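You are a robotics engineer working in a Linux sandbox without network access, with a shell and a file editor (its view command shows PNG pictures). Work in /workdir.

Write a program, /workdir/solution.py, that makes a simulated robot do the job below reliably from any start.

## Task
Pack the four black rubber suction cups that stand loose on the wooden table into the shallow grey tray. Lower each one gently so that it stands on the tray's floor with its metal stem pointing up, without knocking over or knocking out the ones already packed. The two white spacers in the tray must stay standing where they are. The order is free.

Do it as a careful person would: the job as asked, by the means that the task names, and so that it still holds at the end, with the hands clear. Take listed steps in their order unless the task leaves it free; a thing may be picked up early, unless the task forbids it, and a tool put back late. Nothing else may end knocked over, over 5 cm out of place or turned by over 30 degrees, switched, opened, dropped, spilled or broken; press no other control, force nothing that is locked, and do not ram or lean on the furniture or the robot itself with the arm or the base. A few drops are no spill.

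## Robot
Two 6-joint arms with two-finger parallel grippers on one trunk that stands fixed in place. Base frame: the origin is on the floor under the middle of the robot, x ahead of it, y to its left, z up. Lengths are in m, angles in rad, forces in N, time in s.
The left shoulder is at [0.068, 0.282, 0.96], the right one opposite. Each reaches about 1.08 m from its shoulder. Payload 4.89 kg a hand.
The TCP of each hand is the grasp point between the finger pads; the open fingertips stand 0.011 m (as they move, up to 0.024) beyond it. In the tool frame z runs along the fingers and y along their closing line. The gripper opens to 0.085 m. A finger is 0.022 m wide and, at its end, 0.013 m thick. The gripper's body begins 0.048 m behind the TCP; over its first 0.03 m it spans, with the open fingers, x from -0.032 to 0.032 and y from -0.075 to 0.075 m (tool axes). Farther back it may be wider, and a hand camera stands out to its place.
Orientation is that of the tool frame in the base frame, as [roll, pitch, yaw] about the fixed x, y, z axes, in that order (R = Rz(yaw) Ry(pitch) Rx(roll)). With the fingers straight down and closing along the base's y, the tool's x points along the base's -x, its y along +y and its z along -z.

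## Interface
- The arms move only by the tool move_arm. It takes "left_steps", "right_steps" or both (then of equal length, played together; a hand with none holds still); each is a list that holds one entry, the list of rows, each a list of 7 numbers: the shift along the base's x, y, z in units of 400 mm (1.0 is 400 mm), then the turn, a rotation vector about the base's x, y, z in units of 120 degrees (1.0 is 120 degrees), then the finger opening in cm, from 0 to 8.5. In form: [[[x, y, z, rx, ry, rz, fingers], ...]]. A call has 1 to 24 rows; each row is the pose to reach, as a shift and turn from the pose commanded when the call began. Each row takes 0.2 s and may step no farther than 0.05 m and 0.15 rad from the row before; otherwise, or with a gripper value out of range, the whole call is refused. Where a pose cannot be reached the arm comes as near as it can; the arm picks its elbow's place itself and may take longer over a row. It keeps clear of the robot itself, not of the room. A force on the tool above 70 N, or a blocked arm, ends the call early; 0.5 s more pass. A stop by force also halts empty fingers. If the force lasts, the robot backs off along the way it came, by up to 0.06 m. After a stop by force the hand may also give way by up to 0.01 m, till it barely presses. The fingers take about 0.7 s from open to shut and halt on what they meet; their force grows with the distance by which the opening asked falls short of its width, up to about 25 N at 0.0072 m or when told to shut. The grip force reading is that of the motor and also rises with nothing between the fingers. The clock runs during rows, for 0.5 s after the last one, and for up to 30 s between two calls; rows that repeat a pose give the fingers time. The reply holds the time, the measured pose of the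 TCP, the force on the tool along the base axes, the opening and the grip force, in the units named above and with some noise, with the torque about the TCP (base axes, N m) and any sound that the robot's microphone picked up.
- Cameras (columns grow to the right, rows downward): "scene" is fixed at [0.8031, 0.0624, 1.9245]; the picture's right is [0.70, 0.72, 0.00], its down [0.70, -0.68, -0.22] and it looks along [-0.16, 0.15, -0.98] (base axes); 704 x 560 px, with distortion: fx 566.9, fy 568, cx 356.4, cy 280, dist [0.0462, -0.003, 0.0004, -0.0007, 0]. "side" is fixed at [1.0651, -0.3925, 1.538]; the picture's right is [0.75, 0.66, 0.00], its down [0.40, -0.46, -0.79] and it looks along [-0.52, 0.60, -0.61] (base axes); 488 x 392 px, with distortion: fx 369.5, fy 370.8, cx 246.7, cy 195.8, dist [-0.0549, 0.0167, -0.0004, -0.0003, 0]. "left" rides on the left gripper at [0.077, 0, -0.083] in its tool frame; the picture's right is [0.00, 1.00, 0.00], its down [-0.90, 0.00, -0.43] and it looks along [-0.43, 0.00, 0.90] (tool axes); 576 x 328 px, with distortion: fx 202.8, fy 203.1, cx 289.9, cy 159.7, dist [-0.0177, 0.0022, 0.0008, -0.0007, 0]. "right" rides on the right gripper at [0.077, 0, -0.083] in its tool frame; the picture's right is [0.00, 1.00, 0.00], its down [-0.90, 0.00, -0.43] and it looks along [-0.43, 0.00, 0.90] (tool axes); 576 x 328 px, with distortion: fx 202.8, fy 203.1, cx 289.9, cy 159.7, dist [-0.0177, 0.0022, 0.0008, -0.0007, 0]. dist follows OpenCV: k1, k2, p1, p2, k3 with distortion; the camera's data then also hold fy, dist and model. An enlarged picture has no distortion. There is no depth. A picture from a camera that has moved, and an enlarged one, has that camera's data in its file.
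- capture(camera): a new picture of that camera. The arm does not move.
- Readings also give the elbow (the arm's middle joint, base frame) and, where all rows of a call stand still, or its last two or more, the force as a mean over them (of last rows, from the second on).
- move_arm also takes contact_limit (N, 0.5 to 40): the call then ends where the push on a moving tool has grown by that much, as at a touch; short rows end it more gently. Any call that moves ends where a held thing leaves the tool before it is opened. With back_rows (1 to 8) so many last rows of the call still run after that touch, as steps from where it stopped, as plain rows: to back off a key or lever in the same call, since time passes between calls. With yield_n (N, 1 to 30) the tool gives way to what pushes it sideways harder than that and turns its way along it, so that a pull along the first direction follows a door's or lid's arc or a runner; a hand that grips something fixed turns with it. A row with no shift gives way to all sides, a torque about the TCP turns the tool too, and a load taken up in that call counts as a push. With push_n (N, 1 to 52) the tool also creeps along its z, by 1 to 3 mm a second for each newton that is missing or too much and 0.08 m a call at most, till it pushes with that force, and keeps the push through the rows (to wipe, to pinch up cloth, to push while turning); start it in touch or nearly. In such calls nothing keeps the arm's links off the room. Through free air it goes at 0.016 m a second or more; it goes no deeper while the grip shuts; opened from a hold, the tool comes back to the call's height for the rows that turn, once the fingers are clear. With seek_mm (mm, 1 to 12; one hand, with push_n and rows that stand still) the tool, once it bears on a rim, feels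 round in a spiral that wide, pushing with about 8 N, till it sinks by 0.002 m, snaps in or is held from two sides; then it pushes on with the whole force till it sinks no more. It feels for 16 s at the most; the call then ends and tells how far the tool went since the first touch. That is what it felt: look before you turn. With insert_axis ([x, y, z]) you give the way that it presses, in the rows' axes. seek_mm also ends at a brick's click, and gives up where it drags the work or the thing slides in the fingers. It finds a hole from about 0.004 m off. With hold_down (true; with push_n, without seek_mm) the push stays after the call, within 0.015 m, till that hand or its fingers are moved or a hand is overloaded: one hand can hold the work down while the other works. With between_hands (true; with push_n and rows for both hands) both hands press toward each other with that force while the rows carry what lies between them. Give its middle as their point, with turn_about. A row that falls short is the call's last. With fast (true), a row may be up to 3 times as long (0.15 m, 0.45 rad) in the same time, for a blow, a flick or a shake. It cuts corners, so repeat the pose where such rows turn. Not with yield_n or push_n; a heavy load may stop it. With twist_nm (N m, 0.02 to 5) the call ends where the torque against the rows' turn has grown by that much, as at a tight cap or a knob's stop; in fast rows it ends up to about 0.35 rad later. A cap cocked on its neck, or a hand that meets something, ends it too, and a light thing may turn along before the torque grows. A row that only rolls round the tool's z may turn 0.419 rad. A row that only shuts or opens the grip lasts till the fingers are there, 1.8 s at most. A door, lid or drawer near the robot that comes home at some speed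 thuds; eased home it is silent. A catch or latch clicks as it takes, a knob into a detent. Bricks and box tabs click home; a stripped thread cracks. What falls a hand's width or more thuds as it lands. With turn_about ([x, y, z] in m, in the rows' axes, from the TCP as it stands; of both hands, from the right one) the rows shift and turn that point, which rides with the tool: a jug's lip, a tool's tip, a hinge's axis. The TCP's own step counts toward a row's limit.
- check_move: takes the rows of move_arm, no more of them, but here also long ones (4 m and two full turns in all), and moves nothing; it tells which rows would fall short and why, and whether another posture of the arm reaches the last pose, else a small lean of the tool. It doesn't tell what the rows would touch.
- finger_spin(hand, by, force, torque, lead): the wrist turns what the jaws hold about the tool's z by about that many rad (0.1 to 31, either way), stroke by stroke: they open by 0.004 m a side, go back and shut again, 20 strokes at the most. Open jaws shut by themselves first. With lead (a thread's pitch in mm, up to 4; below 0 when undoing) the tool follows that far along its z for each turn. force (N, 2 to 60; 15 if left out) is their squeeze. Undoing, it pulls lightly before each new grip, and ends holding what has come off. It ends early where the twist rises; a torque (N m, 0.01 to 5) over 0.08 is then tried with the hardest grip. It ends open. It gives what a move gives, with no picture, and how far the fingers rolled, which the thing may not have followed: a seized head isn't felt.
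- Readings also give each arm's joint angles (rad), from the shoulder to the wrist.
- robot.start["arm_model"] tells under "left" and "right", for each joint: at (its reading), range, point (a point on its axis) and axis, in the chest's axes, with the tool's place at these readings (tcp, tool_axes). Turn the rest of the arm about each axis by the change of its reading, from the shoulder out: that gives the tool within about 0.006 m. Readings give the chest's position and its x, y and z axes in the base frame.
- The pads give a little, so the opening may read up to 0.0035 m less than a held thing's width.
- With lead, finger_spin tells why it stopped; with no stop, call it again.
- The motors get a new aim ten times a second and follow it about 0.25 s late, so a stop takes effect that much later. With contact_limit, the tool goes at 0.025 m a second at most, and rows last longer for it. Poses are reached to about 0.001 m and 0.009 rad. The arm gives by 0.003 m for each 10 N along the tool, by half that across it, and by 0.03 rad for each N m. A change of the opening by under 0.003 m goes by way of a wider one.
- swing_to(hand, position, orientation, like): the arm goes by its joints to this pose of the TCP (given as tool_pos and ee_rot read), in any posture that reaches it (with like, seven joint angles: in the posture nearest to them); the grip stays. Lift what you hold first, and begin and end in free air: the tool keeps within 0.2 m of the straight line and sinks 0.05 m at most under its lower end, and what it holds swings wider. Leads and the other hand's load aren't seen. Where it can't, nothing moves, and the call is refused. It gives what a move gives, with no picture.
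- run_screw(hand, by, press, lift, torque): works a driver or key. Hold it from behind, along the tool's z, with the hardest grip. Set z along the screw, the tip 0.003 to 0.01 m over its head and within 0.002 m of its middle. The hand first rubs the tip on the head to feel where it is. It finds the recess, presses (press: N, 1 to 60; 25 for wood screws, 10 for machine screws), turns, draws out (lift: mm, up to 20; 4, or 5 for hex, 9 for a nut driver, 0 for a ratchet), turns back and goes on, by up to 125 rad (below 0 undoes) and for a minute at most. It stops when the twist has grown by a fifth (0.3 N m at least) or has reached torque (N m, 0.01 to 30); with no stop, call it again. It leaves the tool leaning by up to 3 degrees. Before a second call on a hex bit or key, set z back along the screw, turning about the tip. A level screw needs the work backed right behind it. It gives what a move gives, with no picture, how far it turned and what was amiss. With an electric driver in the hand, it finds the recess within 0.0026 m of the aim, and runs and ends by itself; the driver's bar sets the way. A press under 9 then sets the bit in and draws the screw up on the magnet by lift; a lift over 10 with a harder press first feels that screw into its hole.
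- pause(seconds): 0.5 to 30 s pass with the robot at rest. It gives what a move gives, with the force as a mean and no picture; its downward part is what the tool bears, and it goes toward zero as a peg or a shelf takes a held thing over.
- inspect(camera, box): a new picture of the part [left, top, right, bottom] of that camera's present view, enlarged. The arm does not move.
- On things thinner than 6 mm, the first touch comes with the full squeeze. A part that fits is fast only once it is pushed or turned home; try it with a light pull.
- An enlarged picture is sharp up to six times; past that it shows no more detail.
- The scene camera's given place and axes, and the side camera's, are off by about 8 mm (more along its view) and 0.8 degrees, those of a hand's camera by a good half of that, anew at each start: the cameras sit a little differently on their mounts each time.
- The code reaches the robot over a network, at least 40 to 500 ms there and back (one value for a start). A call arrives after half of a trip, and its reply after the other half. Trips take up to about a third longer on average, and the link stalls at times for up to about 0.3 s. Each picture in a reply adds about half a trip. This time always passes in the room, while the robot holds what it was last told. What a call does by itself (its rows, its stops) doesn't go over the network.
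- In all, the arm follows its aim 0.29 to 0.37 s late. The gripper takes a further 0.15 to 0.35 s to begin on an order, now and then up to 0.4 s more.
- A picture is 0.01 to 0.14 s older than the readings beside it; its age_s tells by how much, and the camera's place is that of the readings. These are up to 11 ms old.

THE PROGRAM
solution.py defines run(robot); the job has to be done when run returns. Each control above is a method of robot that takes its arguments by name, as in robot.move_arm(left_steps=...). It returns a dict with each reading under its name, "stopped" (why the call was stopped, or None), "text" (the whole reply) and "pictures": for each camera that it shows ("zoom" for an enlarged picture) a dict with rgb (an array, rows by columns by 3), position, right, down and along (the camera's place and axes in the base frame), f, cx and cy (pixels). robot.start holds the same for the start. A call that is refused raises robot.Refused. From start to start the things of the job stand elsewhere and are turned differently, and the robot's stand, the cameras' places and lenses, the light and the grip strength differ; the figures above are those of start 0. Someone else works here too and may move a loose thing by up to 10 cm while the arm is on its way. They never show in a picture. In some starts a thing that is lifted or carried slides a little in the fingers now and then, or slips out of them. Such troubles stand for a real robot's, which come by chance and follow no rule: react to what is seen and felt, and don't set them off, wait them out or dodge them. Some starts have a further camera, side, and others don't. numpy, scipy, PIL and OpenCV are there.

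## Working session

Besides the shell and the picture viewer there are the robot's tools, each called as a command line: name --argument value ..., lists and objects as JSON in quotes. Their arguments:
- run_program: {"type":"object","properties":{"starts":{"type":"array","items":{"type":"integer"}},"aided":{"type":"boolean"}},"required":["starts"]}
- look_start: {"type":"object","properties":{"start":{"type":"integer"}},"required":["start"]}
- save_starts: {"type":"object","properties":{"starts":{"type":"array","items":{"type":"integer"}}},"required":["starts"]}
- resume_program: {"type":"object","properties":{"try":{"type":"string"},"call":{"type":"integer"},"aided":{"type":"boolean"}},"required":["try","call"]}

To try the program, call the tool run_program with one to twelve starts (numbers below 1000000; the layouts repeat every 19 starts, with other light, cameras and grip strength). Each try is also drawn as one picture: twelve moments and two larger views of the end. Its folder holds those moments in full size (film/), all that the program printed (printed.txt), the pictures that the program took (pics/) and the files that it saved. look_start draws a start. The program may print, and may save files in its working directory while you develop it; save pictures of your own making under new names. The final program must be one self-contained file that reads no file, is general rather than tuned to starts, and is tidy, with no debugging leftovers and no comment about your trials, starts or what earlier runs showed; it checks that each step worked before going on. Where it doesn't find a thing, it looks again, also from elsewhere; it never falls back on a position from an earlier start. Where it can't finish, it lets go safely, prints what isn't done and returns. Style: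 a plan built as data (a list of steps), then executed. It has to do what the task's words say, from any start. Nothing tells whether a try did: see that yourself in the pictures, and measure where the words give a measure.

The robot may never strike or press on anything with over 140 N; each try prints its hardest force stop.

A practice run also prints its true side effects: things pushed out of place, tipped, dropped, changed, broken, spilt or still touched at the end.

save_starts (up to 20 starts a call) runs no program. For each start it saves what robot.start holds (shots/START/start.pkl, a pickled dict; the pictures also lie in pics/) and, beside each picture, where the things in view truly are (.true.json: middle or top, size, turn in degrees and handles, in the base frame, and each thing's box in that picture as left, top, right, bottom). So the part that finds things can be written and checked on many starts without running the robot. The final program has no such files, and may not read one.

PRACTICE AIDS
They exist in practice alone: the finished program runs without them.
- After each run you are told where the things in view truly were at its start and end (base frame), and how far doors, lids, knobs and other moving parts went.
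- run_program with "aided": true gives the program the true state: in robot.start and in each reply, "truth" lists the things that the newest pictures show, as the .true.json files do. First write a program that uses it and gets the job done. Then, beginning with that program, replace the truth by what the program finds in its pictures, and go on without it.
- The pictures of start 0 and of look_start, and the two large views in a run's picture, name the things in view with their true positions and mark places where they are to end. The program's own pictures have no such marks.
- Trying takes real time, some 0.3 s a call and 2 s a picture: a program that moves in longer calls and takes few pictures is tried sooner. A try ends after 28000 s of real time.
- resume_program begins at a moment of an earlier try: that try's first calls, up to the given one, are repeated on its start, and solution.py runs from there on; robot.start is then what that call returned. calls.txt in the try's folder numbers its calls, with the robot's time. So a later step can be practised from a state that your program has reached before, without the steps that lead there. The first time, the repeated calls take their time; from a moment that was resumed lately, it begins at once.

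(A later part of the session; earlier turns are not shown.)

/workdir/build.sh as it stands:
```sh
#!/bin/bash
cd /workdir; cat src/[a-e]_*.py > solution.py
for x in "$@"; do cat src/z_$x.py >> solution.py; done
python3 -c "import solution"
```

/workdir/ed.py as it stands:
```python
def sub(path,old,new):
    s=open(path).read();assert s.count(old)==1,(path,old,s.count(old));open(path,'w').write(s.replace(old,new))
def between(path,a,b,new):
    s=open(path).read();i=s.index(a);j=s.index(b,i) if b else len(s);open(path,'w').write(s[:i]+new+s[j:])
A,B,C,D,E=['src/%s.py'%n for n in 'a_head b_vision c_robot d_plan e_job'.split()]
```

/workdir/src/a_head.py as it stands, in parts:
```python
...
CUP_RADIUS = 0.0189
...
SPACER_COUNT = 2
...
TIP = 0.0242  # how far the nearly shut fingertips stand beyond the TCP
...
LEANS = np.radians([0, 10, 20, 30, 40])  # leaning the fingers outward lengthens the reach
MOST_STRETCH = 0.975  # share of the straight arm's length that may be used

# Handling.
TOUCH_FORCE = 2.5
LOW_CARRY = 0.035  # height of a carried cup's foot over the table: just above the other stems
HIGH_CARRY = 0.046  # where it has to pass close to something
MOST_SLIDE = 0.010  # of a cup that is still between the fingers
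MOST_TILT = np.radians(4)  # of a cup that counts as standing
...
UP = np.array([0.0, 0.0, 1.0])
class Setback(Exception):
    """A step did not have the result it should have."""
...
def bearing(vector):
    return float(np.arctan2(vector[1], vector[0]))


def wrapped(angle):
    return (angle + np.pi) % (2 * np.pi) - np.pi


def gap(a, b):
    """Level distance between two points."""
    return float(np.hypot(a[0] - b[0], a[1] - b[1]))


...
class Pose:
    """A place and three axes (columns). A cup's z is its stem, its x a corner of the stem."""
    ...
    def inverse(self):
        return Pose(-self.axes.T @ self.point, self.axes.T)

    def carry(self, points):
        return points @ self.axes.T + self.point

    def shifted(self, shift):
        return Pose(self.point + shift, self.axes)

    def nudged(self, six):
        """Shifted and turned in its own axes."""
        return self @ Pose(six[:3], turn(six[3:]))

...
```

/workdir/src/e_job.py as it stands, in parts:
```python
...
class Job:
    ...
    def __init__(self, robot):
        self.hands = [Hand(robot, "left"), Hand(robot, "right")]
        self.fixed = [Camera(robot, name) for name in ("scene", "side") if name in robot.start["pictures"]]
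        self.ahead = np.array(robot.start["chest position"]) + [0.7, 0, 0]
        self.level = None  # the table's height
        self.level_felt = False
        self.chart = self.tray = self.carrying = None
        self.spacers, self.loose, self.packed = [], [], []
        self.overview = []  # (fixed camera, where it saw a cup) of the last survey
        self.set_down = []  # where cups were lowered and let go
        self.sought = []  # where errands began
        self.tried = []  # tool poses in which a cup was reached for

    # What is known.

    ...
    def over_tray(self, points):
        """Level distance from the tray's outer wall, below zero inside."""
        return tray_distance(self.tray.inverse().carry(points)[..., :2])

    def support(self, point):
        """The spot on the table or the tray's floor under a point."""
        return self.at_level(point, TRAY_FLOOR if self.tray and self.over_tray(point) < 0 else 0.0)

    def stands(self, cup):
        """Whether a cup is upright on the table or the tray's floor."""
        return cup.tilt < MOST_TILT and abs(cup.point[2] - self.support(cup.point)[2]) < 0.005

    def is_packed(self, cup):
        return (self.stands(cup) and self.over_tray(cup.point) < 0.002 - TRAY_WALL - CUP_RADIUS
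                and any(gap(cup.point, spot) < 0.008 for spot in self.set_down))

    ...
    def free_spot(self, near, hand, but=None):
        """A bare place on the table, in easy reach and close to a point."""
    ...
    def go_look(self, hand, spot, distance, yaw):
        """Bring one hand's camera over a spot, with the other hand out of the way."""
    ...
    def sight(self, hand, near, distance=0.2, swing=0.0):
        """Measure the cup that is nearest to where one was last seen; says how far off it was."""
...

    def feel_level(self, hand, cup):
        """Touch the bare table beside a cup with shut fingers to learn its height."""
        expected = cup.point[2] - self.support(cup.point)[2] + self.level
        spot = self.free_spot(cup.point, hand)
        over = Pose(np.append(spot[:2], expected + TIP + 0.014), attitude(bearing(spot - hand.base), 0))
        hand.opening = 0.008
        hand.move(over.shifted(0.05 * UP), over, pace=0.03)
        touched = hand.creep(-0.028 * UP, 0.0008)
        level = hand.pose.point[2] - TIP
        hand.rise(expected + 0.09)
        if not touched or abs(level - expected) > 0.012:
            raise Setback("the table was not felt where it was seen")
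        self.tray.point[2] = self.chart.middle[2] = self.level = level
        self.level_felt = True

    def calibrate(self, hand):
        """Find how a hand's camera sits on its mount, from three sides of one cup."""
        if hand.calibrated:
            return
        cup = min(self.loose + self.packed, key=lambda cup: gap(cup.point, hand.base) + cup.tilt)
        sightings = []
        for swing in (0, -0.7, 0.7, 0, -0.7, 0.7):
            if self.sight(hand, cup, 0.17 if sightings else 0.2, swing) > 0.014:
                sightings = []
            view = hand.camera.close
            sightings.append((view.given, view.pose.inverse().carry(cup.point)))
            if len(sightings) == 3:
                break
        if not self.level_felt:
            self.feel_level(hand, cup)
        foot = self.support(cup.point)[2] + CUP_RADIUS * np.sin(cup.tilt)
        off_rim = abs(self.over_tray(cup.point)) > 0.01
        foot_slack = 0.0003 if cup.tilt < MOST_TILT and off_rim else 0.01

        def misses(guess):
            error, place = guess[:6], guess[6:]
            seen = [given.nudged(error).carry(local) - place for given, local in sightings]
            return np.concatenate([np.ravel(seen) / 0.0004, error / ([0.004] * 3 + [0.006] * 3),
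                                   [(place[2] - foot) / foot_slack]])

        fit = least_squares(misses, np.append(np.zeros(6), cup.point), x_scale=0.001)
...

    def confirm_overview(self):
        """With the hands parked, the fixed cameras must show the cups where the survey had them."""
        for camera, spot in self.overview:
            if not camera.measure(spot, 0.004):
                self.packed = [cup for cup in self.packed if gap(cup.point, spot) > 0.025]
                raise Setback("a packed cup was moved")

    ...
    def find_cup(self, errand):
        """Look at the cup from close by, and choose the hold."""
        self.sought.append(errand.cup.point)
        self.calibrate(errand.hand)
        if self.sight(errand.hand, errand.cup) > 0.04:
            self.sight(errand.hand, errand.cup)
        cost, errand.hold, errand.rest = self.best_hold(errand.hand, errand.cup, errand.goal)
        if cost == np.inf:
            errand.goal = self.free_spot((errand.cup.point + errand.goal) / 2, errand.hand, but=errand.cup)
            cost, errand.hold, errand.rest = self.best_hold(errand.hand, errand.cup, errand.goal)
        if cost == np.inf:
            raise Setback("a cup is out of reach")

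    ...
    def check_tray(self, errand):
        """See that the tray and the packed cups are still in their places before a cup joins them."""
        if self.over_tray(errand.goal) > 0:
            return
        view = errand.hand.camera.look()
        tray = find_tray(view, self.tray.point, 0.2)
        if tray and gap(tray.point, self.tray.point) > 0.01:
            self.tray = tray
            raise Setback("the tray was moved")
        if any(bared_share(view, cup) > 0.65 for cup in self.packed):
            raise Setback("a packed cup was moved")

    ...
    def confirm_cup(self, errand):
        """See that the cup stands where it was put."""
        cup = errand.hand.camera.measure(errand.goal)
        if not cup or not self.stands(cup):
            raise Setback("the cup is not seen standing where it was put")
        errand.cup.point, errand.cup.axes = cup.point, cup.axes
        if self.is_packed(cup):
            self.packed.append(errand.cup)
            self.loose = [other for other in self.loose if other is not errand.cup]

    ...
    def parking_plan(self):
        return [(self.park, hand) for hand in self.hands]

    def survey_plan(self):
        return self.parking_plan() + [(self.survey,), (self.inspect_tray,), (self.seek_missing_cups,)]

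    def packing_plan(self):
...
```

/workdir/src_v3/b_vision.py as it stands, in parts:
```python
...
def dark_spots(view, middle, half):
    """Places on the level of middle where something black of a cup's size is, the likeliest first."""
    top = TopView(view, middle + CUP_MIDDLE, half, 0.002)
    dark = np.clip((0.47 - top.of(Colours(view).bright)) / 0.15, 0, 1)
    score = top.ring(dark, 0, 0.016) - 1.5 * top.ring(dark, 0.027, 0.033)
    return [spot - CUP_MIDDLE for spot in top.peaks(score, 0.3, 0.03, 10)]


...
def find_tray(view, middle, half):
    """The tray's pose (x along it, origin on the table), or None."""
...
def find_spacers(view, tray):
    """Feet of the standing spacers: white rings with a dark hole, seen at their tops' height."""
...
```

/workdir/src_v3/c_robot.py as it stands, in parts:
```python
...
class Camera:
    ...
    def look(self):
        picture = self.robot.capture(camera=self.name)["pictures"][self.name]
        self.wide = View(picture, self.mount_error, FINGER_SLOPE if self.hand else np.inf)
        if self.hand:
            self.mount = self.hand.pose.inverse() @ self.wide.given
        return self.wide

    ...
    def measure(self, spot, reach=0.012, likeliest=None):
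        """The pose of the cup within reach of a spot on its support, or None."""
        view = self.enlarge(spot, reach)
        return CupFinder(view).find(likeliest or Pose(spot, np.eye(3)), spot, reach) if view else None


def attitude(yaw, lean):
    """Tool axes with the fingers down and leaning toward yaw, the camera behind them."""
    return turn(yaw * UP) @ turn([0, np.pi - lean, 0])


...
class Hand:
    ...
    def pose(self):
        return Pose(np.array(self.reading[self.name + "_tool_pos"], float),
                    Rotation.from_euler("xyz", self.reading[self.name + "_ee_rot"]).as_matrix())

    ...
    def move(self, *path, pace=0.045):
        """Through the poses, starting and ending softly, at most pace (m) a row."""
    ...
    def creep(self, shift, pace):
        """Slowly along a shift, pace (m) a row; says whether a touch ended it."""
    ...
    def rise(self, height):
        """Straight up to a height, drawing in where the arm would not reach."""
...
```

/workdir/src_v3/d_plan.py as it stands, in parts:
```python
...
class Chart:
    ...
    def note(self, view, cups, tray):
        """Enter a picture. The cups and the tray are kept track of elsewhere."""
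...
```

```bash
cd /workdir; cat src/b_vision.py; ls runs | tail -30
```

```text
# ---------------------------------------------------------------- pictures

class View:
    """A picture with its camera.

    mount_error corrects the camera's given pose. Rows from free_slope (the tangent of
    the angle below the camera's axis) on may show the robot's own fingers.
    """

    def __init__(self, picture, mount_error=np.zeros(6), free_slope=np.inf):
        axes = np.column_stack([picture[key] for key in ("right", "down", "along")])
        self.given = Pose(np.array(picture["position"], float), Rotation.from_matrix(axes).as_matrix())
        self.pose = self.given.nudged(mount_error)
        self.rgb = np.asarray(picture["rgb"], np.float32)
        self.size = np.array(self.rgb.shape[1::-1])
        self.focus = np.array([picture["f"], picture.get("fy", picture["f"])], float)
        self.centre = np.array([picture["cx"], picture["cy"]], float)
        self.dist = np.array(picture.get("dist", np.zeros(5)), float)
        self.free_rows = self.centre[1] + free_slope * self.focus[1]

    def project(self, points):
        local = (points - self.pose.point) @ self.pose.axes
        depth = np.maximum(local[..., 2], 1e-3)
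        x, y = np.clip(local[..., 0] / depth, -3, 3), np.clip(local[..., 1] / depth, -3, 3)
        k1, k2, p1, p2, k3 = self.dist
        r2 = x * x + y * y
        bend = 1 + r2 * (k1 + r2 * (k2 + r2 * k3))
        bent = np.stack([x * bend + 2 * p1 * x * y + p2 * (r2 + 2 * x * x),
                         y * bend + 2 * p2 * x * y + p1 * (r2 + 2 * y * y)], axis=-1)
        return np.where((r2 < 4)[..., None], bent * self.focus + self.centre, -1e4)

    def ray(self, pixel):
        """Direction through a pixel, one unit long along the camera's axis."""
        bent = ((np.asarray(pixel, float) - self.centre) / self.focus).reshape(1, 1, 2)
        return self.pose.axes @ np.append(cv2.undistortPoints(bent, np.eye(3), self.dist), 1)

    def on_level(self, pixel, height):
        ray = self.ray(pixel)
        return self.pose.point + ray * (height - self.pose.point[2]) / ray[2]

    def scale(self, point):
        """Pixels for each metre at a point."""
        return self.focus[0] / max((point - self.pose.point) @ self.pose.axes[:, 2], 1e-3)

    def shows(self, pixels, border=0):
        return ((pixels >= border) & (pixels <= self.size - 1 - border)).all(axis=-1)


def sample(image, pixels):
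    """Values of a one-channel image at pixels (column, row)."""
    return ndimage.map_coordinates(image, [pixels[..., 1], pixels[..., 0]], order=1, mode="nearest")


def edges(image, least):
    """Sharp edges' points to a fraction of a pixel, with the directions in which the image rises."""
    smooth = cv2.GaussianBlur(image, (0, 0), 1.0)
    gradient = np.stack(np.gradient(smooth)[::-1], axis=-1)
    strength = np.linalg.norm(gradient, axis=-1)
    rows, columns = np.nonzero(strength > least)
    points = np.stack([columns, rows], axis=1).astype(float)
    here = strength[rows, columns]
    rising = gradient[rows, columns] / here[:, None]
    before, after = sample(strength, points - rising), sample(strength, points + rising)
    beside = (sample(strength, points - 3 * rising) + sample(strength, points + 3 * rising)) / 2
    peak = (here > before) & (here >= after) & (here > beside + least / 2)
    offset = 0.5 * (before - after)[peak] / (before - 2 * here + after)[peak]
    return points[peak] + offset[:, None] * rising[peak], rising[peak]


def robust_fit(misses, steps, widths, rounds=3):
    """Least squares from zero that heeds ever fewer far-off points, by the given widths."""
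    change = np.zeros(len(steps))
    for width in np.repeat(widths, rounds):
        now = misses(change)
        slopes = np.stack([misses(change + 0.01 * step) - now for step in np.diag(steps)], axis=1) / 0.01
        weighted = slopes.T / (1 + (now / width) ** 2) ** 2
        move = np.linalg.solve(weighted @ slopes + 0.1 * width ** 2 * np.eye(len(steps)), -weighted @ now)
        change += steps * move / max(1.0, np.abs(move).max())
    return change


# ---------------------------------------------------------------- finding cups

def cup_outlines(view, cup):
    return [hull(view.project(cup.carry(part))) for part in CUP_PARTS]


def stem_in_front(view, cup):
    return unit(view.pose.point - cup.point) @ cup.axes[:, 2] > 0


def rubber_distance(view, cup, pixels):
    """Signed distance (m) of pixels from the black part of a cup's image."""
    skirt, bellows, stem = (outside(outline, pixels) for outline in cup_outlines(view, cup))
    distance = np.minimum(skirt, bellows)
    if stem_in_front(view, cup):
        distance = np.maximum(distance, -stem)
    return distance / view.scale(cup.point)


def upset_poses():
    """Ways other than standing in which a cup can come to rest: leaning on something, or lying."""
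    return [Pose(CUP_RADIUS * np.sin(tilt) * UP, turn(tilt * heading(angle)))
            for tilt, count in zip([*np.radians([20, 33, 55, 85]), LYING_TILT], (8, 14, 16, 16, 20))
            for angle in np.linspace(0, 2 * np.pi, count, endpoint=False)]


class CupFinder:
    """Fits the cup's shape to the black rubber in an enlarged picture."""
    COARSE = 1000  # pixels for each metre in the rough search

    def __init__(self, view):
        self.view = view
        value = view.rgb.max(axis=2) / np.percentile(view.rgb.max(axis=2), 70)
        self.dark = np.clip((0.58 - value) / 0.22, 0, 1)
        points, rising = edges(np.minimum(value, 1.0), 0.01)
        smooth = cv2.GaussianBlur(value, (0, 0), 0.8)
        inner, outer = sample(smooth, points - 2.5 * rising), sample(smooth, points + 2.5 * rising)
        kept = (inner < 0.45) & (outer > 1.25 * inner + 0.015)
        self.edges, self.rising = points[kept], rising[kept]

    def edges_near(self, cup, within):
        """The edge points near the rubber's outline that get brighter away from it."""
        inner, outer = (rubber_distance(self.view, cup, self.edges + side * self.rising) for side in (-0.5, 0.5))
        return self.edges[(np.abs(inner + outer) < 2 * within) & ((outer - inner) * self.view.scale(cup.point) > 0.7)]

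    def rough(self, cup, reach):
        """The cup moved across the picture to where it covers the dark best, and a score."""
        shrink = self.COARSE / self.view.scale(cup.point)
        dark = cv2.resize(self.dark, None, fx=shrink, fy=shrink, interpolation=cv2.INTER_AREA)
        middle = self.view.project(cup.carry(CUP_MIDDLE))
        half = 32
        masks = np.zeros((3, 2 * half + 1, 2 * half + 1), np.uint8)
        for mask, outline in zip(masks, cup_outlines(self.view, cup)):
            cv2.fillConvexPoly(mask, np.int32(16 * ((outline - middle) * shrink + half)), 1, shift=4)
        rubber = (masks[0] | masks[1]) & (1 - masks[2] * stem_in_front(self.view, cup))
        around = cv2.dilate(masks.max(axis=0), np.ones((7, 7), np.uint8)) - rubber
        template = np.float32(rubber / rubber.sum() - around / around.sum())
        score = cv2.filter2D(dark, -1, template, borderType=cv2.BORDER_CONSTANT)
        rows, columns = np.indices(score.shape)
        pixels = (np.stack([columns, rows], axis=-1) + 0.5) / shrink - 0.5
        score[np.linalg.norm(pixels - middle, axis=-1) * shrink > reach * self.COARSE] = -1
        best = np.unravel_index(score.argmax(), score.shape)
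        old = cup.carry(CUP_MIDDLE)
        return score[best], cup.shifted(self.view.on_level(pixels[best], old[2]) - old)

    def refine(self, cup, may_tilt, widths):
        """The cup fitted to the edges: moved across and along the line of sight, and tilted."""
        near = self.edges_near(cup, 3 * widths[0])
        if len(near) < 30:
            return cup
        near = near[::1 + len(near) // 400]
        ways = np.column_stack([0.003 * self.view.pose.axes[:, :2], 0.04 * (cup.point - self.view.pose.point)])

        def changed(change):
            return Pose(cup.point + ways @ change[:3], cup.axes @ turn([*change[3:] * may_tilt, 0]))

        return changed(robust_fit(lambda change: rubber_distance(self.view, changed(change), near),
                                  np.array([1, 1, 1, 0.15, 0.15]), widths))

    def quality(self, cup):
        """Share of the cup's outline that has an edge on it, less for wrong shades inside."""
        scale = self.view.scale(cup.point)
        steps = np.linspace(-0.026, 0.026, 105) * scale
        pixels = self.view.project(cup.carry(CUP_MIDDLE)) + np.stack(np.meshgrid(steps, steps), axis=-1).reshape(-1, 2)
        skirt, bellows, stem = (outside(outline, pixels) / scale for outline in cup_outlines(self.view, cup))
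        rubber = np.minimum(skirt, bellows)
        open_to_view = stem > (0.0007 if stem_in_front(self.view, cup) else -np.inf)
        outline, inside = pixels[(np.abs(rubber) < 0.0001) & open_to_view], pixels[(rubber < -0.001) & open_to_view]
        near = self.edges_near(cup, 0.001)
        if not len(outline) or not len(inside) or not len(near):
            return 0.0
        on_edge = np.mean(cKDTree(near).query(outline)[0] < 0.0004 * scale + 0.5)
        metal = 1 - sample(self.dark, pixels[~open_to_view]).mean() if not open_to_view.all() else 1
        return float(on_edge * sample(self.dark, inside).mean() ** 3 * min(0.7 + 2 * metal, 1))

    def spun(self, cup):
        """The cup turned about its axis so that the stem's flats lie on the edges."""
        scale = self.view.scale(cup.point)
        tries = [cup.nudged(np.array([0, 0, 0, 0, 0, spin])) for spin in np.radians(np.arange(0, 60, 2))]
        misses = [outside(hull(self.view.project(one.carry(CUP_PARTS[2]))), self.edges) / scale for one in tries]
        return tries[int(np.argmax([np.exp(-(miss / 0.0003) ** 2).sum() for miss in misses]))]

    def fitted(self, cup, may_tilt):
        cup = self.spun(self.refine(cup, may_tilt, [0.002, 0.0007]))
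        cup = self.spun(self.refine(cup, True, [0.0006, 0.00025]))
        return self.quality(cup), cup

    def mirrored(self, cup):
        """The pose with nearly the same outline and the stem on the other side."""
        sight = unit(self.view.pose.point - cup.point)
        along = sight @ cup.axes[:, 2]
        return Pose(cup.point, turn(2 * np.arcsin(along) * unit(np.cross(sight, cup.axes[:, 2]))) @ cup.axes)

    def find(self, likeliest, spot, reach):
        """The cup within reach of a spot on its support, or None; one pose is tried first."""
        fits = [self.fitted(self.rough(likeliest, reach)[1], False)]

        def best():
            return max(fits, key=lambda fit: fit[0])

        if best()[0] < GOOD_FIT:
            guesses = [self.rough(pose.shifted(spot), reach) for pose in upset_poses()]
            for score, guess in sorted(guesses, key=lambda pair: -pair[0])[:10]:
                if best()[0] < GOOD_FIT and score > 0.3:
                    fits.append(self.fitted(guess, True))
        if best()[1].tilt > MOST_TILT:
            fits.append(self.fitted(self.mirrored(best()[1]), True))
        return best()[1] if best()[0] > FAIR_FIT else None


# ---------------------------------------------------------------- finding the rest

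class TopView:
    """A picture laid out on a level square: rows run along x, columns along y."""

    def __init__(self, view, middle, half, cell):
        steps = np.arange(-half, half + cell / 2, cell)
        self.cell = cell
        self.points = middle + np.stack(np.meshgrid(steps, steps, [0.0], indexing="ij"), axis=-1)[:, :, 0]
        self.pixels = view.project(self.points).astype(np.float32)
        self.seen = view.shows(self.pixels, 2) & (self.pixels[..., 1] < view.free_rows)

    def of(self, image):
        return cv2.remap(image, self.pixels[..., 0], self.pixels[..., 1], cv2.INTER_LINEAR)

    def mean(self, values, kernel, least=0.5):
        """Mean of the seen values under a kernel, at every cell; nan where too few are seen."""
        kernel = np.float32(kernel / kernel.sum())
        total, weight = (cv2.filter2D(np.float32(layer), -1, kernel, borderType=cv2.BORDER_CONSTANT)
                         for layer in (values * self.seen, self.seen))
        return np.where(weight > least, total / np.maximum(weight, least), np.nan)

    def offsets(self, reach):
        steps = np.arange(-round(reach / self.cell), round(reach / self.cell) + 1) * self.cell
        return np.stack(np.meshgrid(steps, steps, indexing="ij"), axis=-1)

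    def ring(self, values, inner, outer):
        radii = np.linalg.norm(self.offsets(outer), axis=-1)
        return self.mean(values, (radii >= inner) & (radii <= outer))

    def peaks(self, score, least, apart, most):
        score, found = np.nan_to_num(score, nan=-1.0), []
        while len(found) < most and score.max() > least:
            found.append(self.points[np.unravel_index(score.argmax(), score.shape)])
            score[np.linalg.norm(self.points - found[-1], axis=-1) < apart] = -1
        return found


class Colours:
    """How grey and how bright each pixel is, measured against the table's wood."""

    def __init__(self, view):
        rgb = cv2.GaussianBlur(view.rgb, (0, 0), 0.7) + 8
        yellow = np.log(rgb[..., :2].mean(axis=2) / rgb[..., 2])
        red = np.log(rgb[..., 0] / rgb[..., 1])
        value = rgb.max(axis=2)
        lit = value > 0.6 * np.percentile(value, 90)
        wood = lit & (yellow > np.percentile(yellow[lit], 90) - 0.2)
        self.bright = value / np.median(value[wood])
        self.blue = rgb[..., 2] / np.median(value[wood])
        yellow, red = yellow - np.median(yellow[wood]), red - np.median(red[wood])
        self.grey = np.float32(np.clip((-yellow - 0.14) / 0.16, 0, 1))
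        stark = cv2.morphologyEx(np.log(value), cv2.MORPH_GRADIENT, np.ones((3, 3))) > 0.22
        self.foreign = np.float32((yellow < -0.17) | (yellow > 0.3) | (red > 0.16) | (self.bright < 0.4) | stark)


def dark_spots(view, middle, half):
    """Places on the level of middle where something black of a cup's size is, the likeliest first."""
    top = TopView(view, middle + CUP_MIDDLE, half, 0.002)
    dark = np.clip((0.47 - top.of(Colours(view).bright)) / 0.15, 0, 1)
    score = top.ring(dark, 0, 0.016) - 1.5 * top.ring(dark, 0.027, 0.033)
    return [spot - CUP_MIDDLE for spot in top.peaks(score, 0.3, 0.03, 10)]


def bared_share(view, cup):
    """How much of the place of a cup's skirt is seen to be bright, as it is when the cup is gone."""
    pixels = view.project(cup.carry(lathe([(0.015, 0.004)], 24)))
    return np.mean(view.shows(pixels) & (sample(Colours(view).bright, pixels) > 0.42))


def tray_distance(offsets):
    """Signed distance from the tray's outer wall of level offsets along and across it."""
    beyond = np.abs(offsets) - (TRAY_HALF - TRAY_CORNER)
    return np.linalg.norm(np.maximum(beyond, 0), axis=-1) + np.minimum(beyond.max(axis=-1), 0) - TRAY_CORNER


def tray_outline(height):
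    corners = [[*(np.array(signs) * (TRAY_HALF - TRAY_CORNER)), height] for signs in product((-1, 1), repeat=2)]
    return (np.array(corners)[:, None] + lathe([(TRAY_CORNER, 0)], 16)).reshape(-1, 3)


def find_tray(view, middle, half):
    """The tray's pose (x along it, origin on the table), or None."""
    grey = Colours(view).grey
    top = TopView(view, middle + TRAY_RIM / 2 * UP, half, 0.004)
    laid_out, best, tray = top.of(grey), 0.6, None
    for angle in np.radians(np.arange(0, 180, 5)):
        distance = tray_distance(top.offsets(0.15) @ turn(angle * UP)[:2, :2])
        score = (top.mean(laid_out, (distance < 0) & (distance > -0.02), 0.35)
                 - top.mean(laid_out, (distance > 0.002) & (distance < 0.02), 0.35))
        for point in top.peaks(score, best, 0, 1):
            best, tray = np.nanmax(score), Pose(point - TRAY_RIM / 2 * UP, turn(angle * UP))
    if tray is None:
        return None
    body = np.vstack([tray_outline(0), tray_outline(TRAY_RIM)])
    spread, scale = np.eye(6)[:, [0, 1, 5]], view.scale(tray.point)
    points, _ = edges(grey, 0.03)
    points = points[(np.abs(outside(hull(view.project(tray.carry(body))), points)) < 0.012 * scale)
                    & (points[:, 1] < view.free_rows)]

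    def misses(change):
        return outside(hull(view.project(tray.nudged(spread @ change).carry(body))), points) / scale

    return tray.nudged(spread @ robust_fit(misses, np.array([0.005, 0.005, 0.05]), [0.006, 0.003, 0.002]))


def find_spacers(view, tray):
    """Feet of the standing spacers: white rings with a dark hole, seen at their tops' height."""
    top = TopView(view, tray.point + (TRAY_FLOOR + SPACER_HEIGHT) * UP, 0.135, 0.001)
    blue = top.of(Colours(view).blue)
    face = top.ring(blue, 0.0055, 0.0105)
    around, hole = face - top.ring(blue, 0.0135, 0.017), face - top.ring(blue, 0, 0.003)
    score = np.minimum(around, hole) + 0.3 * (around + hole)
    score[tray_distance(tray.inverse().carry(top.points)[..., :2]) > -0.008] = -1
    return [spot - SPACER_HEIGHT * UP for spot in top.peaks(score, 0.15, 0.022, SPACER_COUNT)]
017_start48
017_start49
017_start50
017_start51
017_start52
017_start53
017_start54
018_start1000
018_start123456
018_start20417
018_start250001
018_start333333
018_start35218
018_start480912
018_start48123
018_start654321
018_start77777
018_start812345
018_start999999
019_start190007
019_start19001
019_start380008
019_start38002
019_start570009
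019_start57004
019_start760014
019_start76005
019_start950017
019_start95006
020_start76005
```

```bash
cd /workdir; cat > /tmp/edit1.py <<'EOF'
import sys; sys.path.insert(0,'/workdir')
from ed import *
between(E,'    def feel_level(','    def confirm_overview(','''    def feel_level(self, hand, cup):
        """Touch the bare table beside a cup with shut fingers to learn its height."""
        expected = cup.point[2] - self.foot_height(cup) + self.level
        spot = self.free_spot(cup.point, hand)
        over = Pose(np.append(spot[:2], expected + TIP + MOST_DEPTH_ERROR), attitude(bearing(spot - hand.base), 0))
        hand.opening = 0.008
        hand.move(over.shifted(0.035 * UP), over, pace=0.03)
        touched = hand.creep(-2 * MOST_DEPTH_ERROR * UP, 0.0008)
        level = hand.pose.point[2] - TIP
        hand.rise(level + 0.09)
        if not touched or level > expected + MOST_DEPTH_ERROR - 0.003:
            raise Setback("the table was not felt where it was seen")
        self.tray.point[2] = self.chart.middle[2] = self.level = level
        self.level_felt = True

    def calibrate(self, hand):
        """Find how a hand's camera sits on its mount, from three sides of one cup."""
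        if hand.calibrated:
            return
        cup = min(self.loose + self.packed, key=lambda cup: gap(cup.point, hand.base) + cup.tilt)
        sightings = []
        for swing in (0, -0.7, 0.7, 0, -0.7, 0.7):
            if self.sight(hand, cup, 0.17 if sightings else 0.2, swing) > 0.022:
                sightings = []
            view = hand.camera.close
            sightings.append((view.given, view.pose.inverse().carry(cup.point)))
            if not self.level_felt:
                self.feel_level(hand, cup)
            if len(sightings) == 3:
                break
        off_rim = abs(self.over_tray(cup.point)) > 0.01
        foot_slack = 0.0003 if cup.tilt < MOST_TILT and off_rim else 0.01

        def misses(guess):
            error, place = guess[:6], guess[6:]
            seen = [given.nudged(error).carry(local) - place for given, local in sightings]
            return np.concatenate([np.ravel(seen) / 0.0004, [(place[2] - self.foot_height(cup)) / foot_slack],
                                   error / MOUNT_SLACK])

        fit = least_squares(misses, np.append(np.zeros(6), cup.point), x_scale=0.001)
        if len(sightings) < 3 or np.abs(fit.fun[:-6]).max() > 4 or np.abs(fit.fun[-6:]).max() > 5:
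            raise Setback("the views of a cup do not agree")
        hand.camera.mount_error, hand.calibrated = fit.x[:6], True
        cup.point = fit.x[6:]

    def review_calibration(self):
        """When errands keep failing, the table's height and the cameras' mounts are measured anew."""
        if self.failed_errands >= 2:
            self.failed_errands, self.level_felt = 0, False
            for hand in self.hands:
                hand.calibrated = False

    def inspect_tray(self):
        """Measure the tray and the spacers, and tell the packed cups from the loose ones."""
        hand = min(self.hands, key=lambda hand: (not hand.calibrated, gap(hand.base, self.tray.point)))
        self.calibrate(hand)
        aim, across = self.tray.point, wrapped(2 * bearing(self.tray.axes[:, 1])) / 2
        for swing in (0, 0.4, -0.4):
            self.go_look(hand, aim, 0.26, across + swing)
            view = hand.camera.look()
            tray = find_tray(view, aim, 0.2)
            self.spacers = find_spacers(view, tray) if tray else []
            if len(self.spacers) == SPACER_COUNT and gap(tray.point, aim) < 0.03:
                break
            aim = tray.point if tray else aim
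        if not tray:
            raise Setback("the tray is no longer where it was seen")
        survey_error, self.tray = self.tray.point - tray.point, tray
        spots = [spot for spot in dark_spots(view, tray.point, 0.2) if self.over_tray(spot) < 0.03]
        cups = [cup for cup in (hand.camera.measure(self.support(spot)) for spot in spots) if cup]
        others = self.loose + self.packed
        for cup in cups:
            gaps = [min(gap(other.point, cup.point), gap(other.point - survey_error, cup.point)) for other in others]
            if min(gaps, default=np.inf) < 0.03:
                del others[int(np.argmin(gaps))]
        self.packed = [cup for cup in cups if self.is_packed(cup)]
        self.loose = others + [cup for cup in cups if not self.is_packed(cup)]
        self.chart.note(view, self.loose + self.packed, tray)

''')
sub(E,'''    def stands(self, cup):''','''    def foot_height(self, cup):
        """Where the middle of a cup's foot is when its rim touches its support."""
        return self.support(cup.point)[2] + CUP_RADIUS * np.sin(cup.tilt)

    def stands(self, cup):''')
sub(E,'''        self.tried = []  # tool poses in which a cup was reached for
''','''        self.tried = []  # tool poses in which a cup was reached for
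        self.failed_errands = 0  # in a row, with the one under way
''')
sub(E,'''        self.sought.append(errand.cup.point)
''','''        self.sought.append(errand.cup.point)
        self.failed_errands += 1
''')
sub(E,'''        errand.cup.point, errand.cup.axes = cup.point, cup.axes
        if self.is_packed(cup):''','''        errand.cup.point, errand.cup.axes = cup.point, cup.axes
        self.failed_errands = 0
        if self.is_packed(cup):''')
sub(E,'''gap(tray.point, self.tray.point) > 0.01:''','''gap(tray.point, self.tray.point) > 0.02:''')
sub(E,'''        return self.parking_plan() + [(self.survey,), (self.inspect_tray,), (self.seek_missing_cups,)]
''','''        steps = [self.review_calibration, self.survey, self.inspect_tray, self.seek_missing_cups]
        return self.parking_plan() + [(step,) for step in steps]
''')
sub(A,'''MOST_STRETCH = 0.975  # share of the straight arm's length that may be used
''','''MOST_STRETCH = 0.975  # share of the straight arm's length that may be used

# How far a hand's camera may sit from its given place (m and rad, in its own axes).
MOUNT_SLACK = np.array([0.004, 0.004, 0.006, 0.007, 0.007, 0.007])
MOST_DEPTH_ERROR = 0.030
''')
EOF
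python3 /tmp/edit1.py && ./build.sh dev && grep -n "feel_level\|calibrate" runs/020_start76005/trace.txt | head; cat runs/020_start76005/trace.txt | head -30
```

```text
10:feel_level clock 46.1 cpu 0.1 right [582.4, -290.5, 1025.7] w7.1 F[0.8, 0.1, -0.3] level 0.9223 tray [688.8, -76.4, 922.3] 90.0 spacers [] loose [[683.7, -479.4], [663.7, -252.7], [808.2, 25.6], [569.2, 156.1]] packed 0
11:calibrate clock 46.1 cpu 1.6 right [582.4, -290.5, 1025.7] w7.1 F[0.8, 0.1, -0.3] mount [0.0, 0.0, 0.0, 0.0, 0.0, 0.0]
23:feel_level clock 88.3 cpu 0.0 right [581.5, -293.7, 1025.9] w8.6 F[-0.8, 0.5, 0.4] level 0.9223 tray [688.9, -76.4, 922.3] 90.1 spacers [] loose [[683.8, -479.3], [663.8, -252.7], [808.2, 25.5], [569.3, 156.1]] packed 0
24:calibrate clock 88.3 cpu 1.5 right [581.5, -293.7, 1025.9] w8.6 F[-0.8, 0.5, 0.4] mount [0.0, 0.0, 0.0, 0.0, 0.0, 0.0]
36:feel_level clock 129.8 cpu 0.1 right [582.6, -293.2, 1024.9] w7.7 F[-1.3, 0.7, 0.3] level 0.9223 tray [688.9, -76.4, 922.3] 90.1 spacers [] loose [[683.8, -479.3], [663.8, -252.5], [808.2, 25.5], [569.3, 156.1]] packed 0
37:calibrate clock 129.8 cpu 1.3 right [582.6, -293.2, 1024.9] w7.7 F[-1.3, 0.7, 0.3] mount [0.0, 0.0, 0.0, 0.0, 0.0, 0.0]
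49:feel_level clock 171.6 cpu 0.1 right [583.3, -291.9, 1024.5] w7.3 F[-0.9, 0.5, -0.4] level 0.9223 tray [688.9, -76.4, 922.3] 90.0 spacers [] loose [[683.8, -479.3], [663.7, -252.5], [808.2, 25.5], [569.3, 156.1]] packed 0
50:calibrate clock 171.6 cpu 1.5 right [583.3, -291.9, 1024.5] w7.3 F[-0.9, 0.5, -0.4] mount [0.0, 0.0, 0.0, 0.0, 0.0, 0.0]
    measure scene [682.1, -450.0, 960.0] -> [683.4, -475.4, 928.3] t0.8 y48 q1.00
    measure scene [816.1, -820.0, 960.0] -> None q0.24
    measure scene [658.1, -230.0, 960.0] -> [658.9, -249.8, 921.4] t1.0 y54 q1.00
    measure scene [800.1, 32.0, 960.0] -> [808.8, 25.0, 918.9] t0.6 y40 q1.00
    measure scene [572.1, 156.0, 960.0] -> [569.2, 156.1, 923.2] t1.0 y58 q1.00
survey clock 6.7 cpu 6.6 level 0.9223 tray [688.8, -76.4, 922.3] 90.0 spacers [] loose [[683.7, -479.4], [658.9, -249.3], [808.2, 25.6], [569.2, 156.1]] packed 0
    measure right [660.9, -249.3, 922.3] -> [662.2, -247.3, 935.3] t1.0 y52 q1.00
    measure right [662.2, -241.3, 922.3] -> [663.9, -242.6, 935.1] t0.7 y54 q1.00
    measure right [661.9, -252.6, 922.3] -> [663.7, -252.7, 935.3] t1.0 y54 q1.00
feel_level clock 46.1 cpu 0.1 right [582.4, -290.5, 1025.7] w7.1 F[0.8, 0.1, -0.3] level 0.9223 tray [688.8, -76.4, 922.3] 90.0 spacers [] loose [[683.7, -479.4], [663.7, -252.7], [808.2, 25.6], [569.2, 156.1]] packed 0
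calibrate clock 46.1 cpu 1.6 right [582.4, -290.5, 1025.7] w7.1 F[0.8, 0.1, -0.3] mount [0.0, 0.0, 0.0, 0.0, 0.0, 0.0]
inspect_tray clock 46.1 cpu 1.6 level 0.9223 tray [688.8, -76.4, 922.3] 90.0 spacers [] loose [[683.7, -479.4], [663.7, -252.7], [808.2, 25.6], [569.2, 156.1]] packed 0
inspect_tray: the table was not felt where it was seen
    measure scene [684.1, -474.0, 922.3] -> [683.5, -476.1, 927.3] t0.7 y48 q1.00
    measure scene [822.1, -862.0, 922.3] -> None q0.28
    measure scene [660.1, -246.0, 922.3] -> [658.9, -249.1, 922.8] t0.9 y54 q1.00
    measure scene [808.1, 26.0, 922.3] -> [808.9, 24.9, 918.5] t0.6 y40 q1.00
    measure scene [570.1, 156.0, 922.3] -> [569.3, 156.1, 922.3] t1.2 y58 q1.00
survey clock 49.3 cpu 5.9 level 0.9223 tray [688.9, -76.4, 922.3] 90.1 spacers [] loose [[683.8, -479.3], [658.9, -249.2], [808.2, 25.5], [569.3, 156.1]] packed 0
    measure right [660.9, -247.2, 922.3] -> [662.5, -247.3, 935.1] t1.0 y54 q1.00
    measure right [662.5, -241.3, 922.3] -> [664.0, -242.6, 935.2] t0.7 y54 q1.00
    measure right [662.0, -252.6, 922.3] -> [663.8, -252.7, 935.2] t1.0 y54 q1.00
feel_level clock 88.3 cpu 0.0 right [581.5, -293.7, 1025.9] w8.6 F[-0.8, 0.5, 0.4] level 0.9223 tray [688.9, -76.4, 922.3] 90.1 spacers [] loose [[683.8, -479.3], [663.8, -252.7], [808.2, 25.5], [569.3, 156.1]] packed 0
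calibrate clock 88.3 cpu 1.5 right [581.5, -293.7, 1025.9] w8.6 F[-0.8, 0.5, 0.4] mount [0.0, 0.0, 0.0, 0.0, 0.0, 0.0]
inspect_tray clock 88.3 cpu 1.5 level 0.9223 tray [688.9, -76.4, 922.3] 90.1 spacers [] loose [[683.8, -479.3], [663.8, -252.7], [808.2, 25.5], [569.3, 156.1]] packed 0
inspect_tray: the table was not felt where it was seen
    measure scene [684.1, -474.0, 922.3] -> [683.5, -476.2, 927.2] t0.9 y48 q1.00
    measure scene [822.1, -862.0, 922.3] -> None q0.33
    measure scene [660.1, -246.0, 922.3] -> [658.9, -249.2, 922.7] t0.9 y54 q1.00
    measure scene [808.1, 26.0, 922.3] -> [808.8, 24.9, 918.6] t0.5 y40 q1.00
```

run_program --starts '[76005,4242]'

```text
start 76005: the program ran to its end; ended at 221 s after 112 calls; force stops 0; side effects: none; picture: runs/021_start76005/film.png
truly, at the start (base frame, m): spare suction cup middle [0.582, 0.158, 0.934], turned -32.0 degrees; seal tray top [0.7, -0.072, 0.924], turned -90.0 degrees; spare suction cup middle [0.821, 0.026, 0.934], turned 10.0 degrees; spare suction cup middle [0.694, -0.478, 0.934], turned 78.0 degrees; spare suction cup middle [0.67, -0.248, 0.934], turned -156.0 degrees; white nylon spacer middle [0.725, 0.013, 0.936], turned -90.0 degrees; white nylon spacer middle [0.675, -0.157, 0.936], turned -90.0 degrees; brass thumb nut middle [0.68, -0.392, 0.928], turned -90.0 degrees; grey seal tray middle [0.7, -0.072, 0.927], turned -90.0 degrees
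truly, at the end (base frame, m): spare suction cup middle [0.682, -0.014, 0.938], turned -57.0 degrees; seal tray top [0.7, -0.072, 0.924], turned -90.0 degrees; spare suction cup middle [0.718, -0.053, 0.938], turned -3.0 degrees; spare suction cup middle [0.72, -0.131, 0.938], turned 114.0 degrees; spare suction cup middle [0.684, -0.092, 0.938], turned -122.0 degrees; white nylon spacer middle [0.725, 0.013, 0.936], turned -90.0 degrees; white nylon spacer middle [0.675, -0.157, 0.936], turned -90.0 degrees; brass thumb nut middle [0.68, -0.392, 0.928], turned -90.0 degrees
truly, parts that move: roller wheel turns from 0 (shut) to 360 (open) degrees: 0 at the start, 0 to 0 on the way, 0 at the end
All four cups stand in the tray.

start 4242: the program ran to its end; ended at 202 s after 106 calls; force stops 0; side effects: none; picture: runs/021_start4242/film.png
truly, at the start (base frame, m): spare suction cup middle [0.582, 0.158, 0.934], turned -32.0 degrees; seal tray top [0.7, -0.072, 0.924], turned -90.0 degrees; spare suction cup middle [0.821, 0.026, 0.934], turned 10.0 degrees; spare suction cup middle [0.694, -0.478, 0.934], turned 78.0 degrees; spare suction cup middle [0.67, -0.248, 0.934], turned -156.0 degrees; white nylon spacer middle [0.725, 0.013, 0.936], turned -90.0 degrees; white nylon spacer middle [0.675, -0.157, 0.936], turned -90.0 degrees; brass thumb nut middle [0.68, -0.392, 0.928], turned -90.0 degrees; grey seal tray middle [0.7, -0.072, 0.927], turned -90.0 degrees
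truly, at the end (base frame, m): spare suction cup middle [0.68, -0.014, 0.938], turned -58.0 degrees; seal tray top [0.7, -0.072, 0.924], turned -90.0 degrees; spare suction cup middle [0.719, -0.053, 0.938], turned -1.0 degrees; spare suction cup middle [0.718, -0.131, 0.938], turned 116.0 degrees; spare suction cup middle [0.681, -0.092, 0.938], turned -122.0 degrees; white nylon spacer middle [0.725, 0.013, 0.936], turned -90.0 degrees; white nylon spacer middle [0.675, -0.157, 0.936], turned -90.0 degrees; brass thumb nut middle [0.68, -0.392, 0.928], turned -90.0 degrees
truly, parts that move: roller wheel turns from 0 (shut) to 360 (open) degrees: 0 at the start, 0 to 0 on the way, 0 at the end
All four cups stand in the tray.
```

View /workdir/runs/021_start76005/film.png

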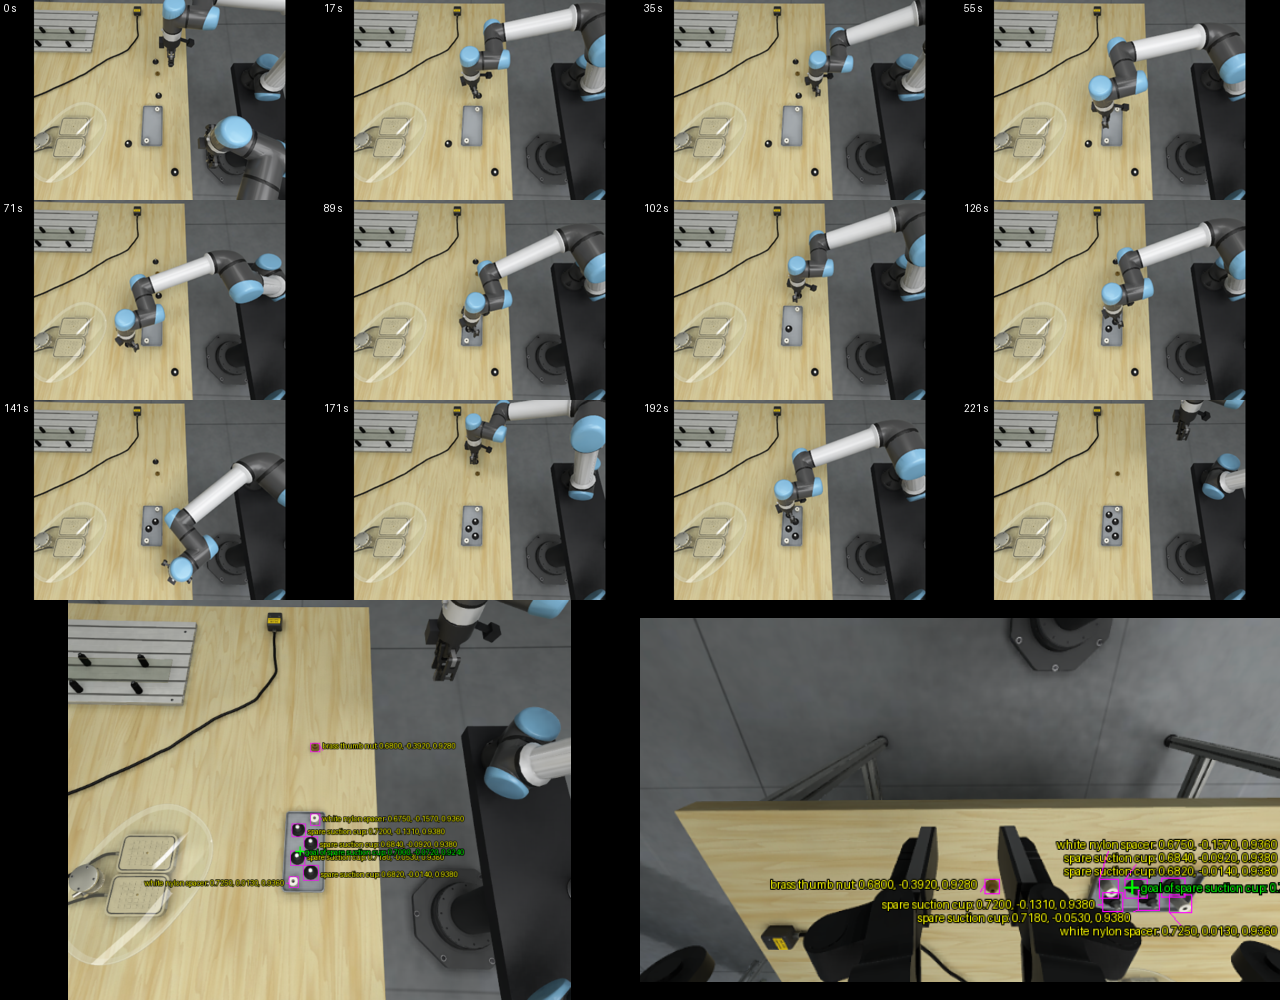

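```bash
cd /workdir; cut -c1-220 runs/021_start76005/trace.txt | sed -n 6,50p
```

```text
survey clock 6.7 cpu 5.3 level 0.9222 tray [688.8, -76.4, 922.2] 90.1 spacers [] loose [[683.7, -479.4], [658.9, -249.4], [808.2, 25.5], [569.2, 156.1]] packed 0
    measure right [660.9, -249.4, 922.2] -> [662.2, -247.3, 935.3] t1.0 y54 q1.00
feel_level clock 38.6 cpu 0.1 right [580.5, -289.0, 1010.5] w7.2 F[0.0, -0.3, 0.2] level 0.9200 tray [688.8, -76.4, 920.0] 90.1 spacers [] loose [[683.7, -479.4], [662.2, -247.3], [808.2, 25.5], [569.2, 156.1]] packed 0
    measure right [662.2, -243.3, 920.0] -> [664.0, -242.6, 935.2] t0.7 y54 q1.00
    measure right [662.0, -254.6, 920.0] -> [663.8, -252.4, 935.2] t0.9 y54 q1.00
calibrate clock 48.9 cpu 1.6 right [687.6, -207.2, 1003.4] w30.2 F[-0.4, 0.0, -0.2] mount [-2.0, 0.2, 16.5, 0.6, -1.4, -0.4]
inspect_tray clock 55.3 cpu 2.5 level 0.9200 tray [700.2, -72.5, 920.0] 90.5 spacers [[724.2, 13.5], [675.2, -157.5]] loose [[683.7, -479.4], [669.7, -247.6], [808.2, 25.5], [569.2, 156.1]] packed 0
packing_plan clock 55.3 cpu 4.5
    measure right [814.2, 23.5, 920.0] -> [820.3, 26.1, 921.4] t0.2 y44 q1.00
find_cup clock 64.0 cpu 0.7 right [804.5, 24.3, 1037.9] w30.2 F[0.2, -0.3, 0.2] w10 slant 0 lean 10 goal [717.9, -53.1, 924.0] stretch 0.933 0.781
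    measure right [820.3, 26.1, 920.0] -> [819.9, 25.8, 921.5] t0.4 y40 q1.00
    measure right [819.9, 25.8, 920.0] -> [819.7, 25.9, 921.7] t0.5 y40 q0.99
reach_for_cup clock 70.8 cpu 0.5 right [816.3, 22.8, 964.1] w30.2 F[0.0, 0.4, -0.5] err [-0.4, -0.2, 0.4]
take_cup clock 73.1 cpu 0.0 right [816.3, 22.8, 964.3] w10.3 F[0.2, 0.8, -0.2]
    route [[820, 26, 955], [806, -7, 955], [798, -30, 955], [786, -44, 955], [763, -51, 955], [718, -53, 955]] max z 0.955
carry_cup clock 79.1 cpu 0.3 right [714.4, -55.8, 998.3] w10.3 F[-1.1, -0.1, 0.3]
check_tray clock 79.1 cpu 0.5 right [714.4, -55.8, 998.3] w10.3 F[-1.1, -0.1, 0.3]
lower_cup clock 87.4 cpu 0.0 right [713.7, -55.5, 968.3] w10.3 F[0.3, -0.6, 0.4] err [-0.2, -0.1, 0.0]
release_cup clock 91.7 cpu 0.0 right [713.2, -55.0, 1018.0] w26.2 F[-0.1, 0.1, 0.4]
    measure right [717.9, -53.1, 924.0] -> [717.5, -52.3, 925.7] t0.5 y26 q1.00
confirm_cup clock 91.7 cpu 0.2 right [713.2, -55.0, 1018.0] w26.2 F[-0.1, 0.1, 0.4]
    measure right [667.7, -249.6, 920.0] -> [669.7, -247.8, 920.3] t0.6 y48 q1.00
find_cup clock 94.9 cpu 0.7 right [706.5, -238.6, 1032.4] w30.2 F[-0.5, 0.4, 0.0] w10 slant 0 lean 0 goal [682.4, -92.8, 924.0] stretch 0.700 0.784
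    measure right [669.7, -247.8, 920.0] -> [669.2, -247.1, 921.7] t0.5 y54 q1.00
    measure right [669.2, -247.1, 920.0] -> [669.1, -247.1, 921.5] t0.2 y56 q0.96
reach_for_cup clock 104.9 cpu 0.5 right [668.9, -247.7, 963.5] w30.2 F[0.3, -0.3, 0.3] err [-0.2, -0.6, 0.3]
take_cup clock 106.5 cpu 0.0 right [668.9, -247.7, 963.5] w10.2 F[0.3, -0.6, -0.2]
    route [[669, -248, 955], [607, -172, 955], [595, -126, 955], [616, -103, 955], [651, -94, 955], [682, -93, 955]] max z 0.955
carry_cup clock 113.7 cpu 0.3 right [682.0, -92.0, 998.7] w10.2 F[-0.2, -0.3, 0.1]
check_tray clock 113.7 cpu 0.5 right [682.0, -92.0, 998.7] w10.2 F[-0.2, -0.3, 0.1]
lower_cup clock 121.9 cpu 0.0 right [682.3, -91.9, 967.4] w10.2 F[1.0, -0.5, 1.0] err [0.1, 0.9, -0.1]
release_cup clock 126.0 cpu 0.0 right [682.4, -91.6, 1016.9] w26.0 F[0.0, 0.7, 0.2]
    measure right [682.4, -92.8, 924.0] -> [683.2, -92.0, 925.5] t0.6 y28 q1.00
confirm_cup clock 126.0 cpu 0.2 right [682.4, -91.6, 1016.9] w26.0 F[0.0, 0.7, 0.2]
    measure right [581.2, 156.1, 920.0] -> [582.1, 158.4, 920.6] t0.8 y58 q1.00
find_cup clock 129.7 cpu 0.8 right [594.3, 182.5, 1032.4] w30.2 F[-0.8, -0.4, -0.4] w10 slant 0 lean 0 goal [681.4, -14.4, 924.0] stretch 0.865 0.829
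    measure right [582.1, 158.4, 920.0] -> [581.2, 158.2, 921.4] t0.3 y58 q1.00
    measure right [581.2, 158.2, 920.0] -> [580.9, 158.0, 921.6] t0.5 y60 q0.96
reach_for_cup clock 138.8 cpu 0.5 right [580.4, 157.8, 962.8] w30.2 F[-0.3, -0.1, 0.9] err [-0.5, -0.2, -0.4]
take_cup clock 140.5 cpu 0.0 right [580.4, 157.8, 963.0] w10.1 F[-0.1, 0.5, 1.7]
    route [[581, 158, 955], [601, 68, 955], [609, 26, 955], [617, 10, 955], [637, 4, 955], [681, -14, 955]] max z 0.955
carry_cup clock 147.3 cpu 0.4 right [680.8, -15.6, 998.6] w10.1 F[-0.5, 0.1, 0.6]
check_tray clock 147.3 cpu 0.5 right [680.8, -15.6, 998.6] w10.1 F[-0.5, 0.1, 0.6]
lower_cup clock 155.3 cpu 0.0 right [681.1, -14.6, 967.0] w10.1 F[0.0, -0.3, 0.4] err [-0.0, -0.1, -0.0]
release_cup clock 159.4 cpu 0.0 right [681.2, -15.6, 1015.9] w26.4 F[-0.2, -0.2, 0.2]
```

```bash
cd /workdir; python3 - <<'EOF'
from ed import *
sub(E,'swing) > 0.022:','swing) > 0.03:')
EOF
./build.sh; awk 'length>120' solution.py | wc -l; wc -l solution.py; python3 -m pyflakes solution.py 2>&1 | head; cp -r src src_v4; cp solution.py final_v4.py
python3 - <<'EOF'
import random,os
used={int(d.split('start')[1]) for d in os.listdir('/workdir/runs') if 'start' in d}
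random.seed(2112)
out=[]
for rep in range(4):
    lay=list(range(19)); random.shuffle(lay)
    for l in lay:
        while True:
            s=random.randrange(100,52000)*19+l
            if s not in used: break
        out.append(s)
for i in range(0,len(out),12): print(out[i:i+12])
EOF
```

```text
0
1280 solution.py
python3.13: No module named pyflakes
[779899, 284880, 126969, 752778, 89910, 738477, 796532, 975858, 574451, 891509, 565998, 854165]
[60021, 145955, 822465, 450460, 832798, 216767, 293724, 317740, 328058, 670758, 983790, 428767]
[866695, 564003, 143632, 796250, 897261, 630141, 543513, 83179, 302608, 31764, 282342, 870554]
[167637, 102970, 96653, 433949, 832155, 193438, 492144, 379178, 532203, 138527, 610898, 784382]
[346923, 153578, 559014, 236922, 32684, 325667, 96187, 331534, 92451, 320806, 477255, 696540]
[93622, 511373, 31279, 374135, 623448, 178631, 490591, 875851, 546416, 210974, 712903, 688518]
[502420, 207292, 882243, 919295]
```

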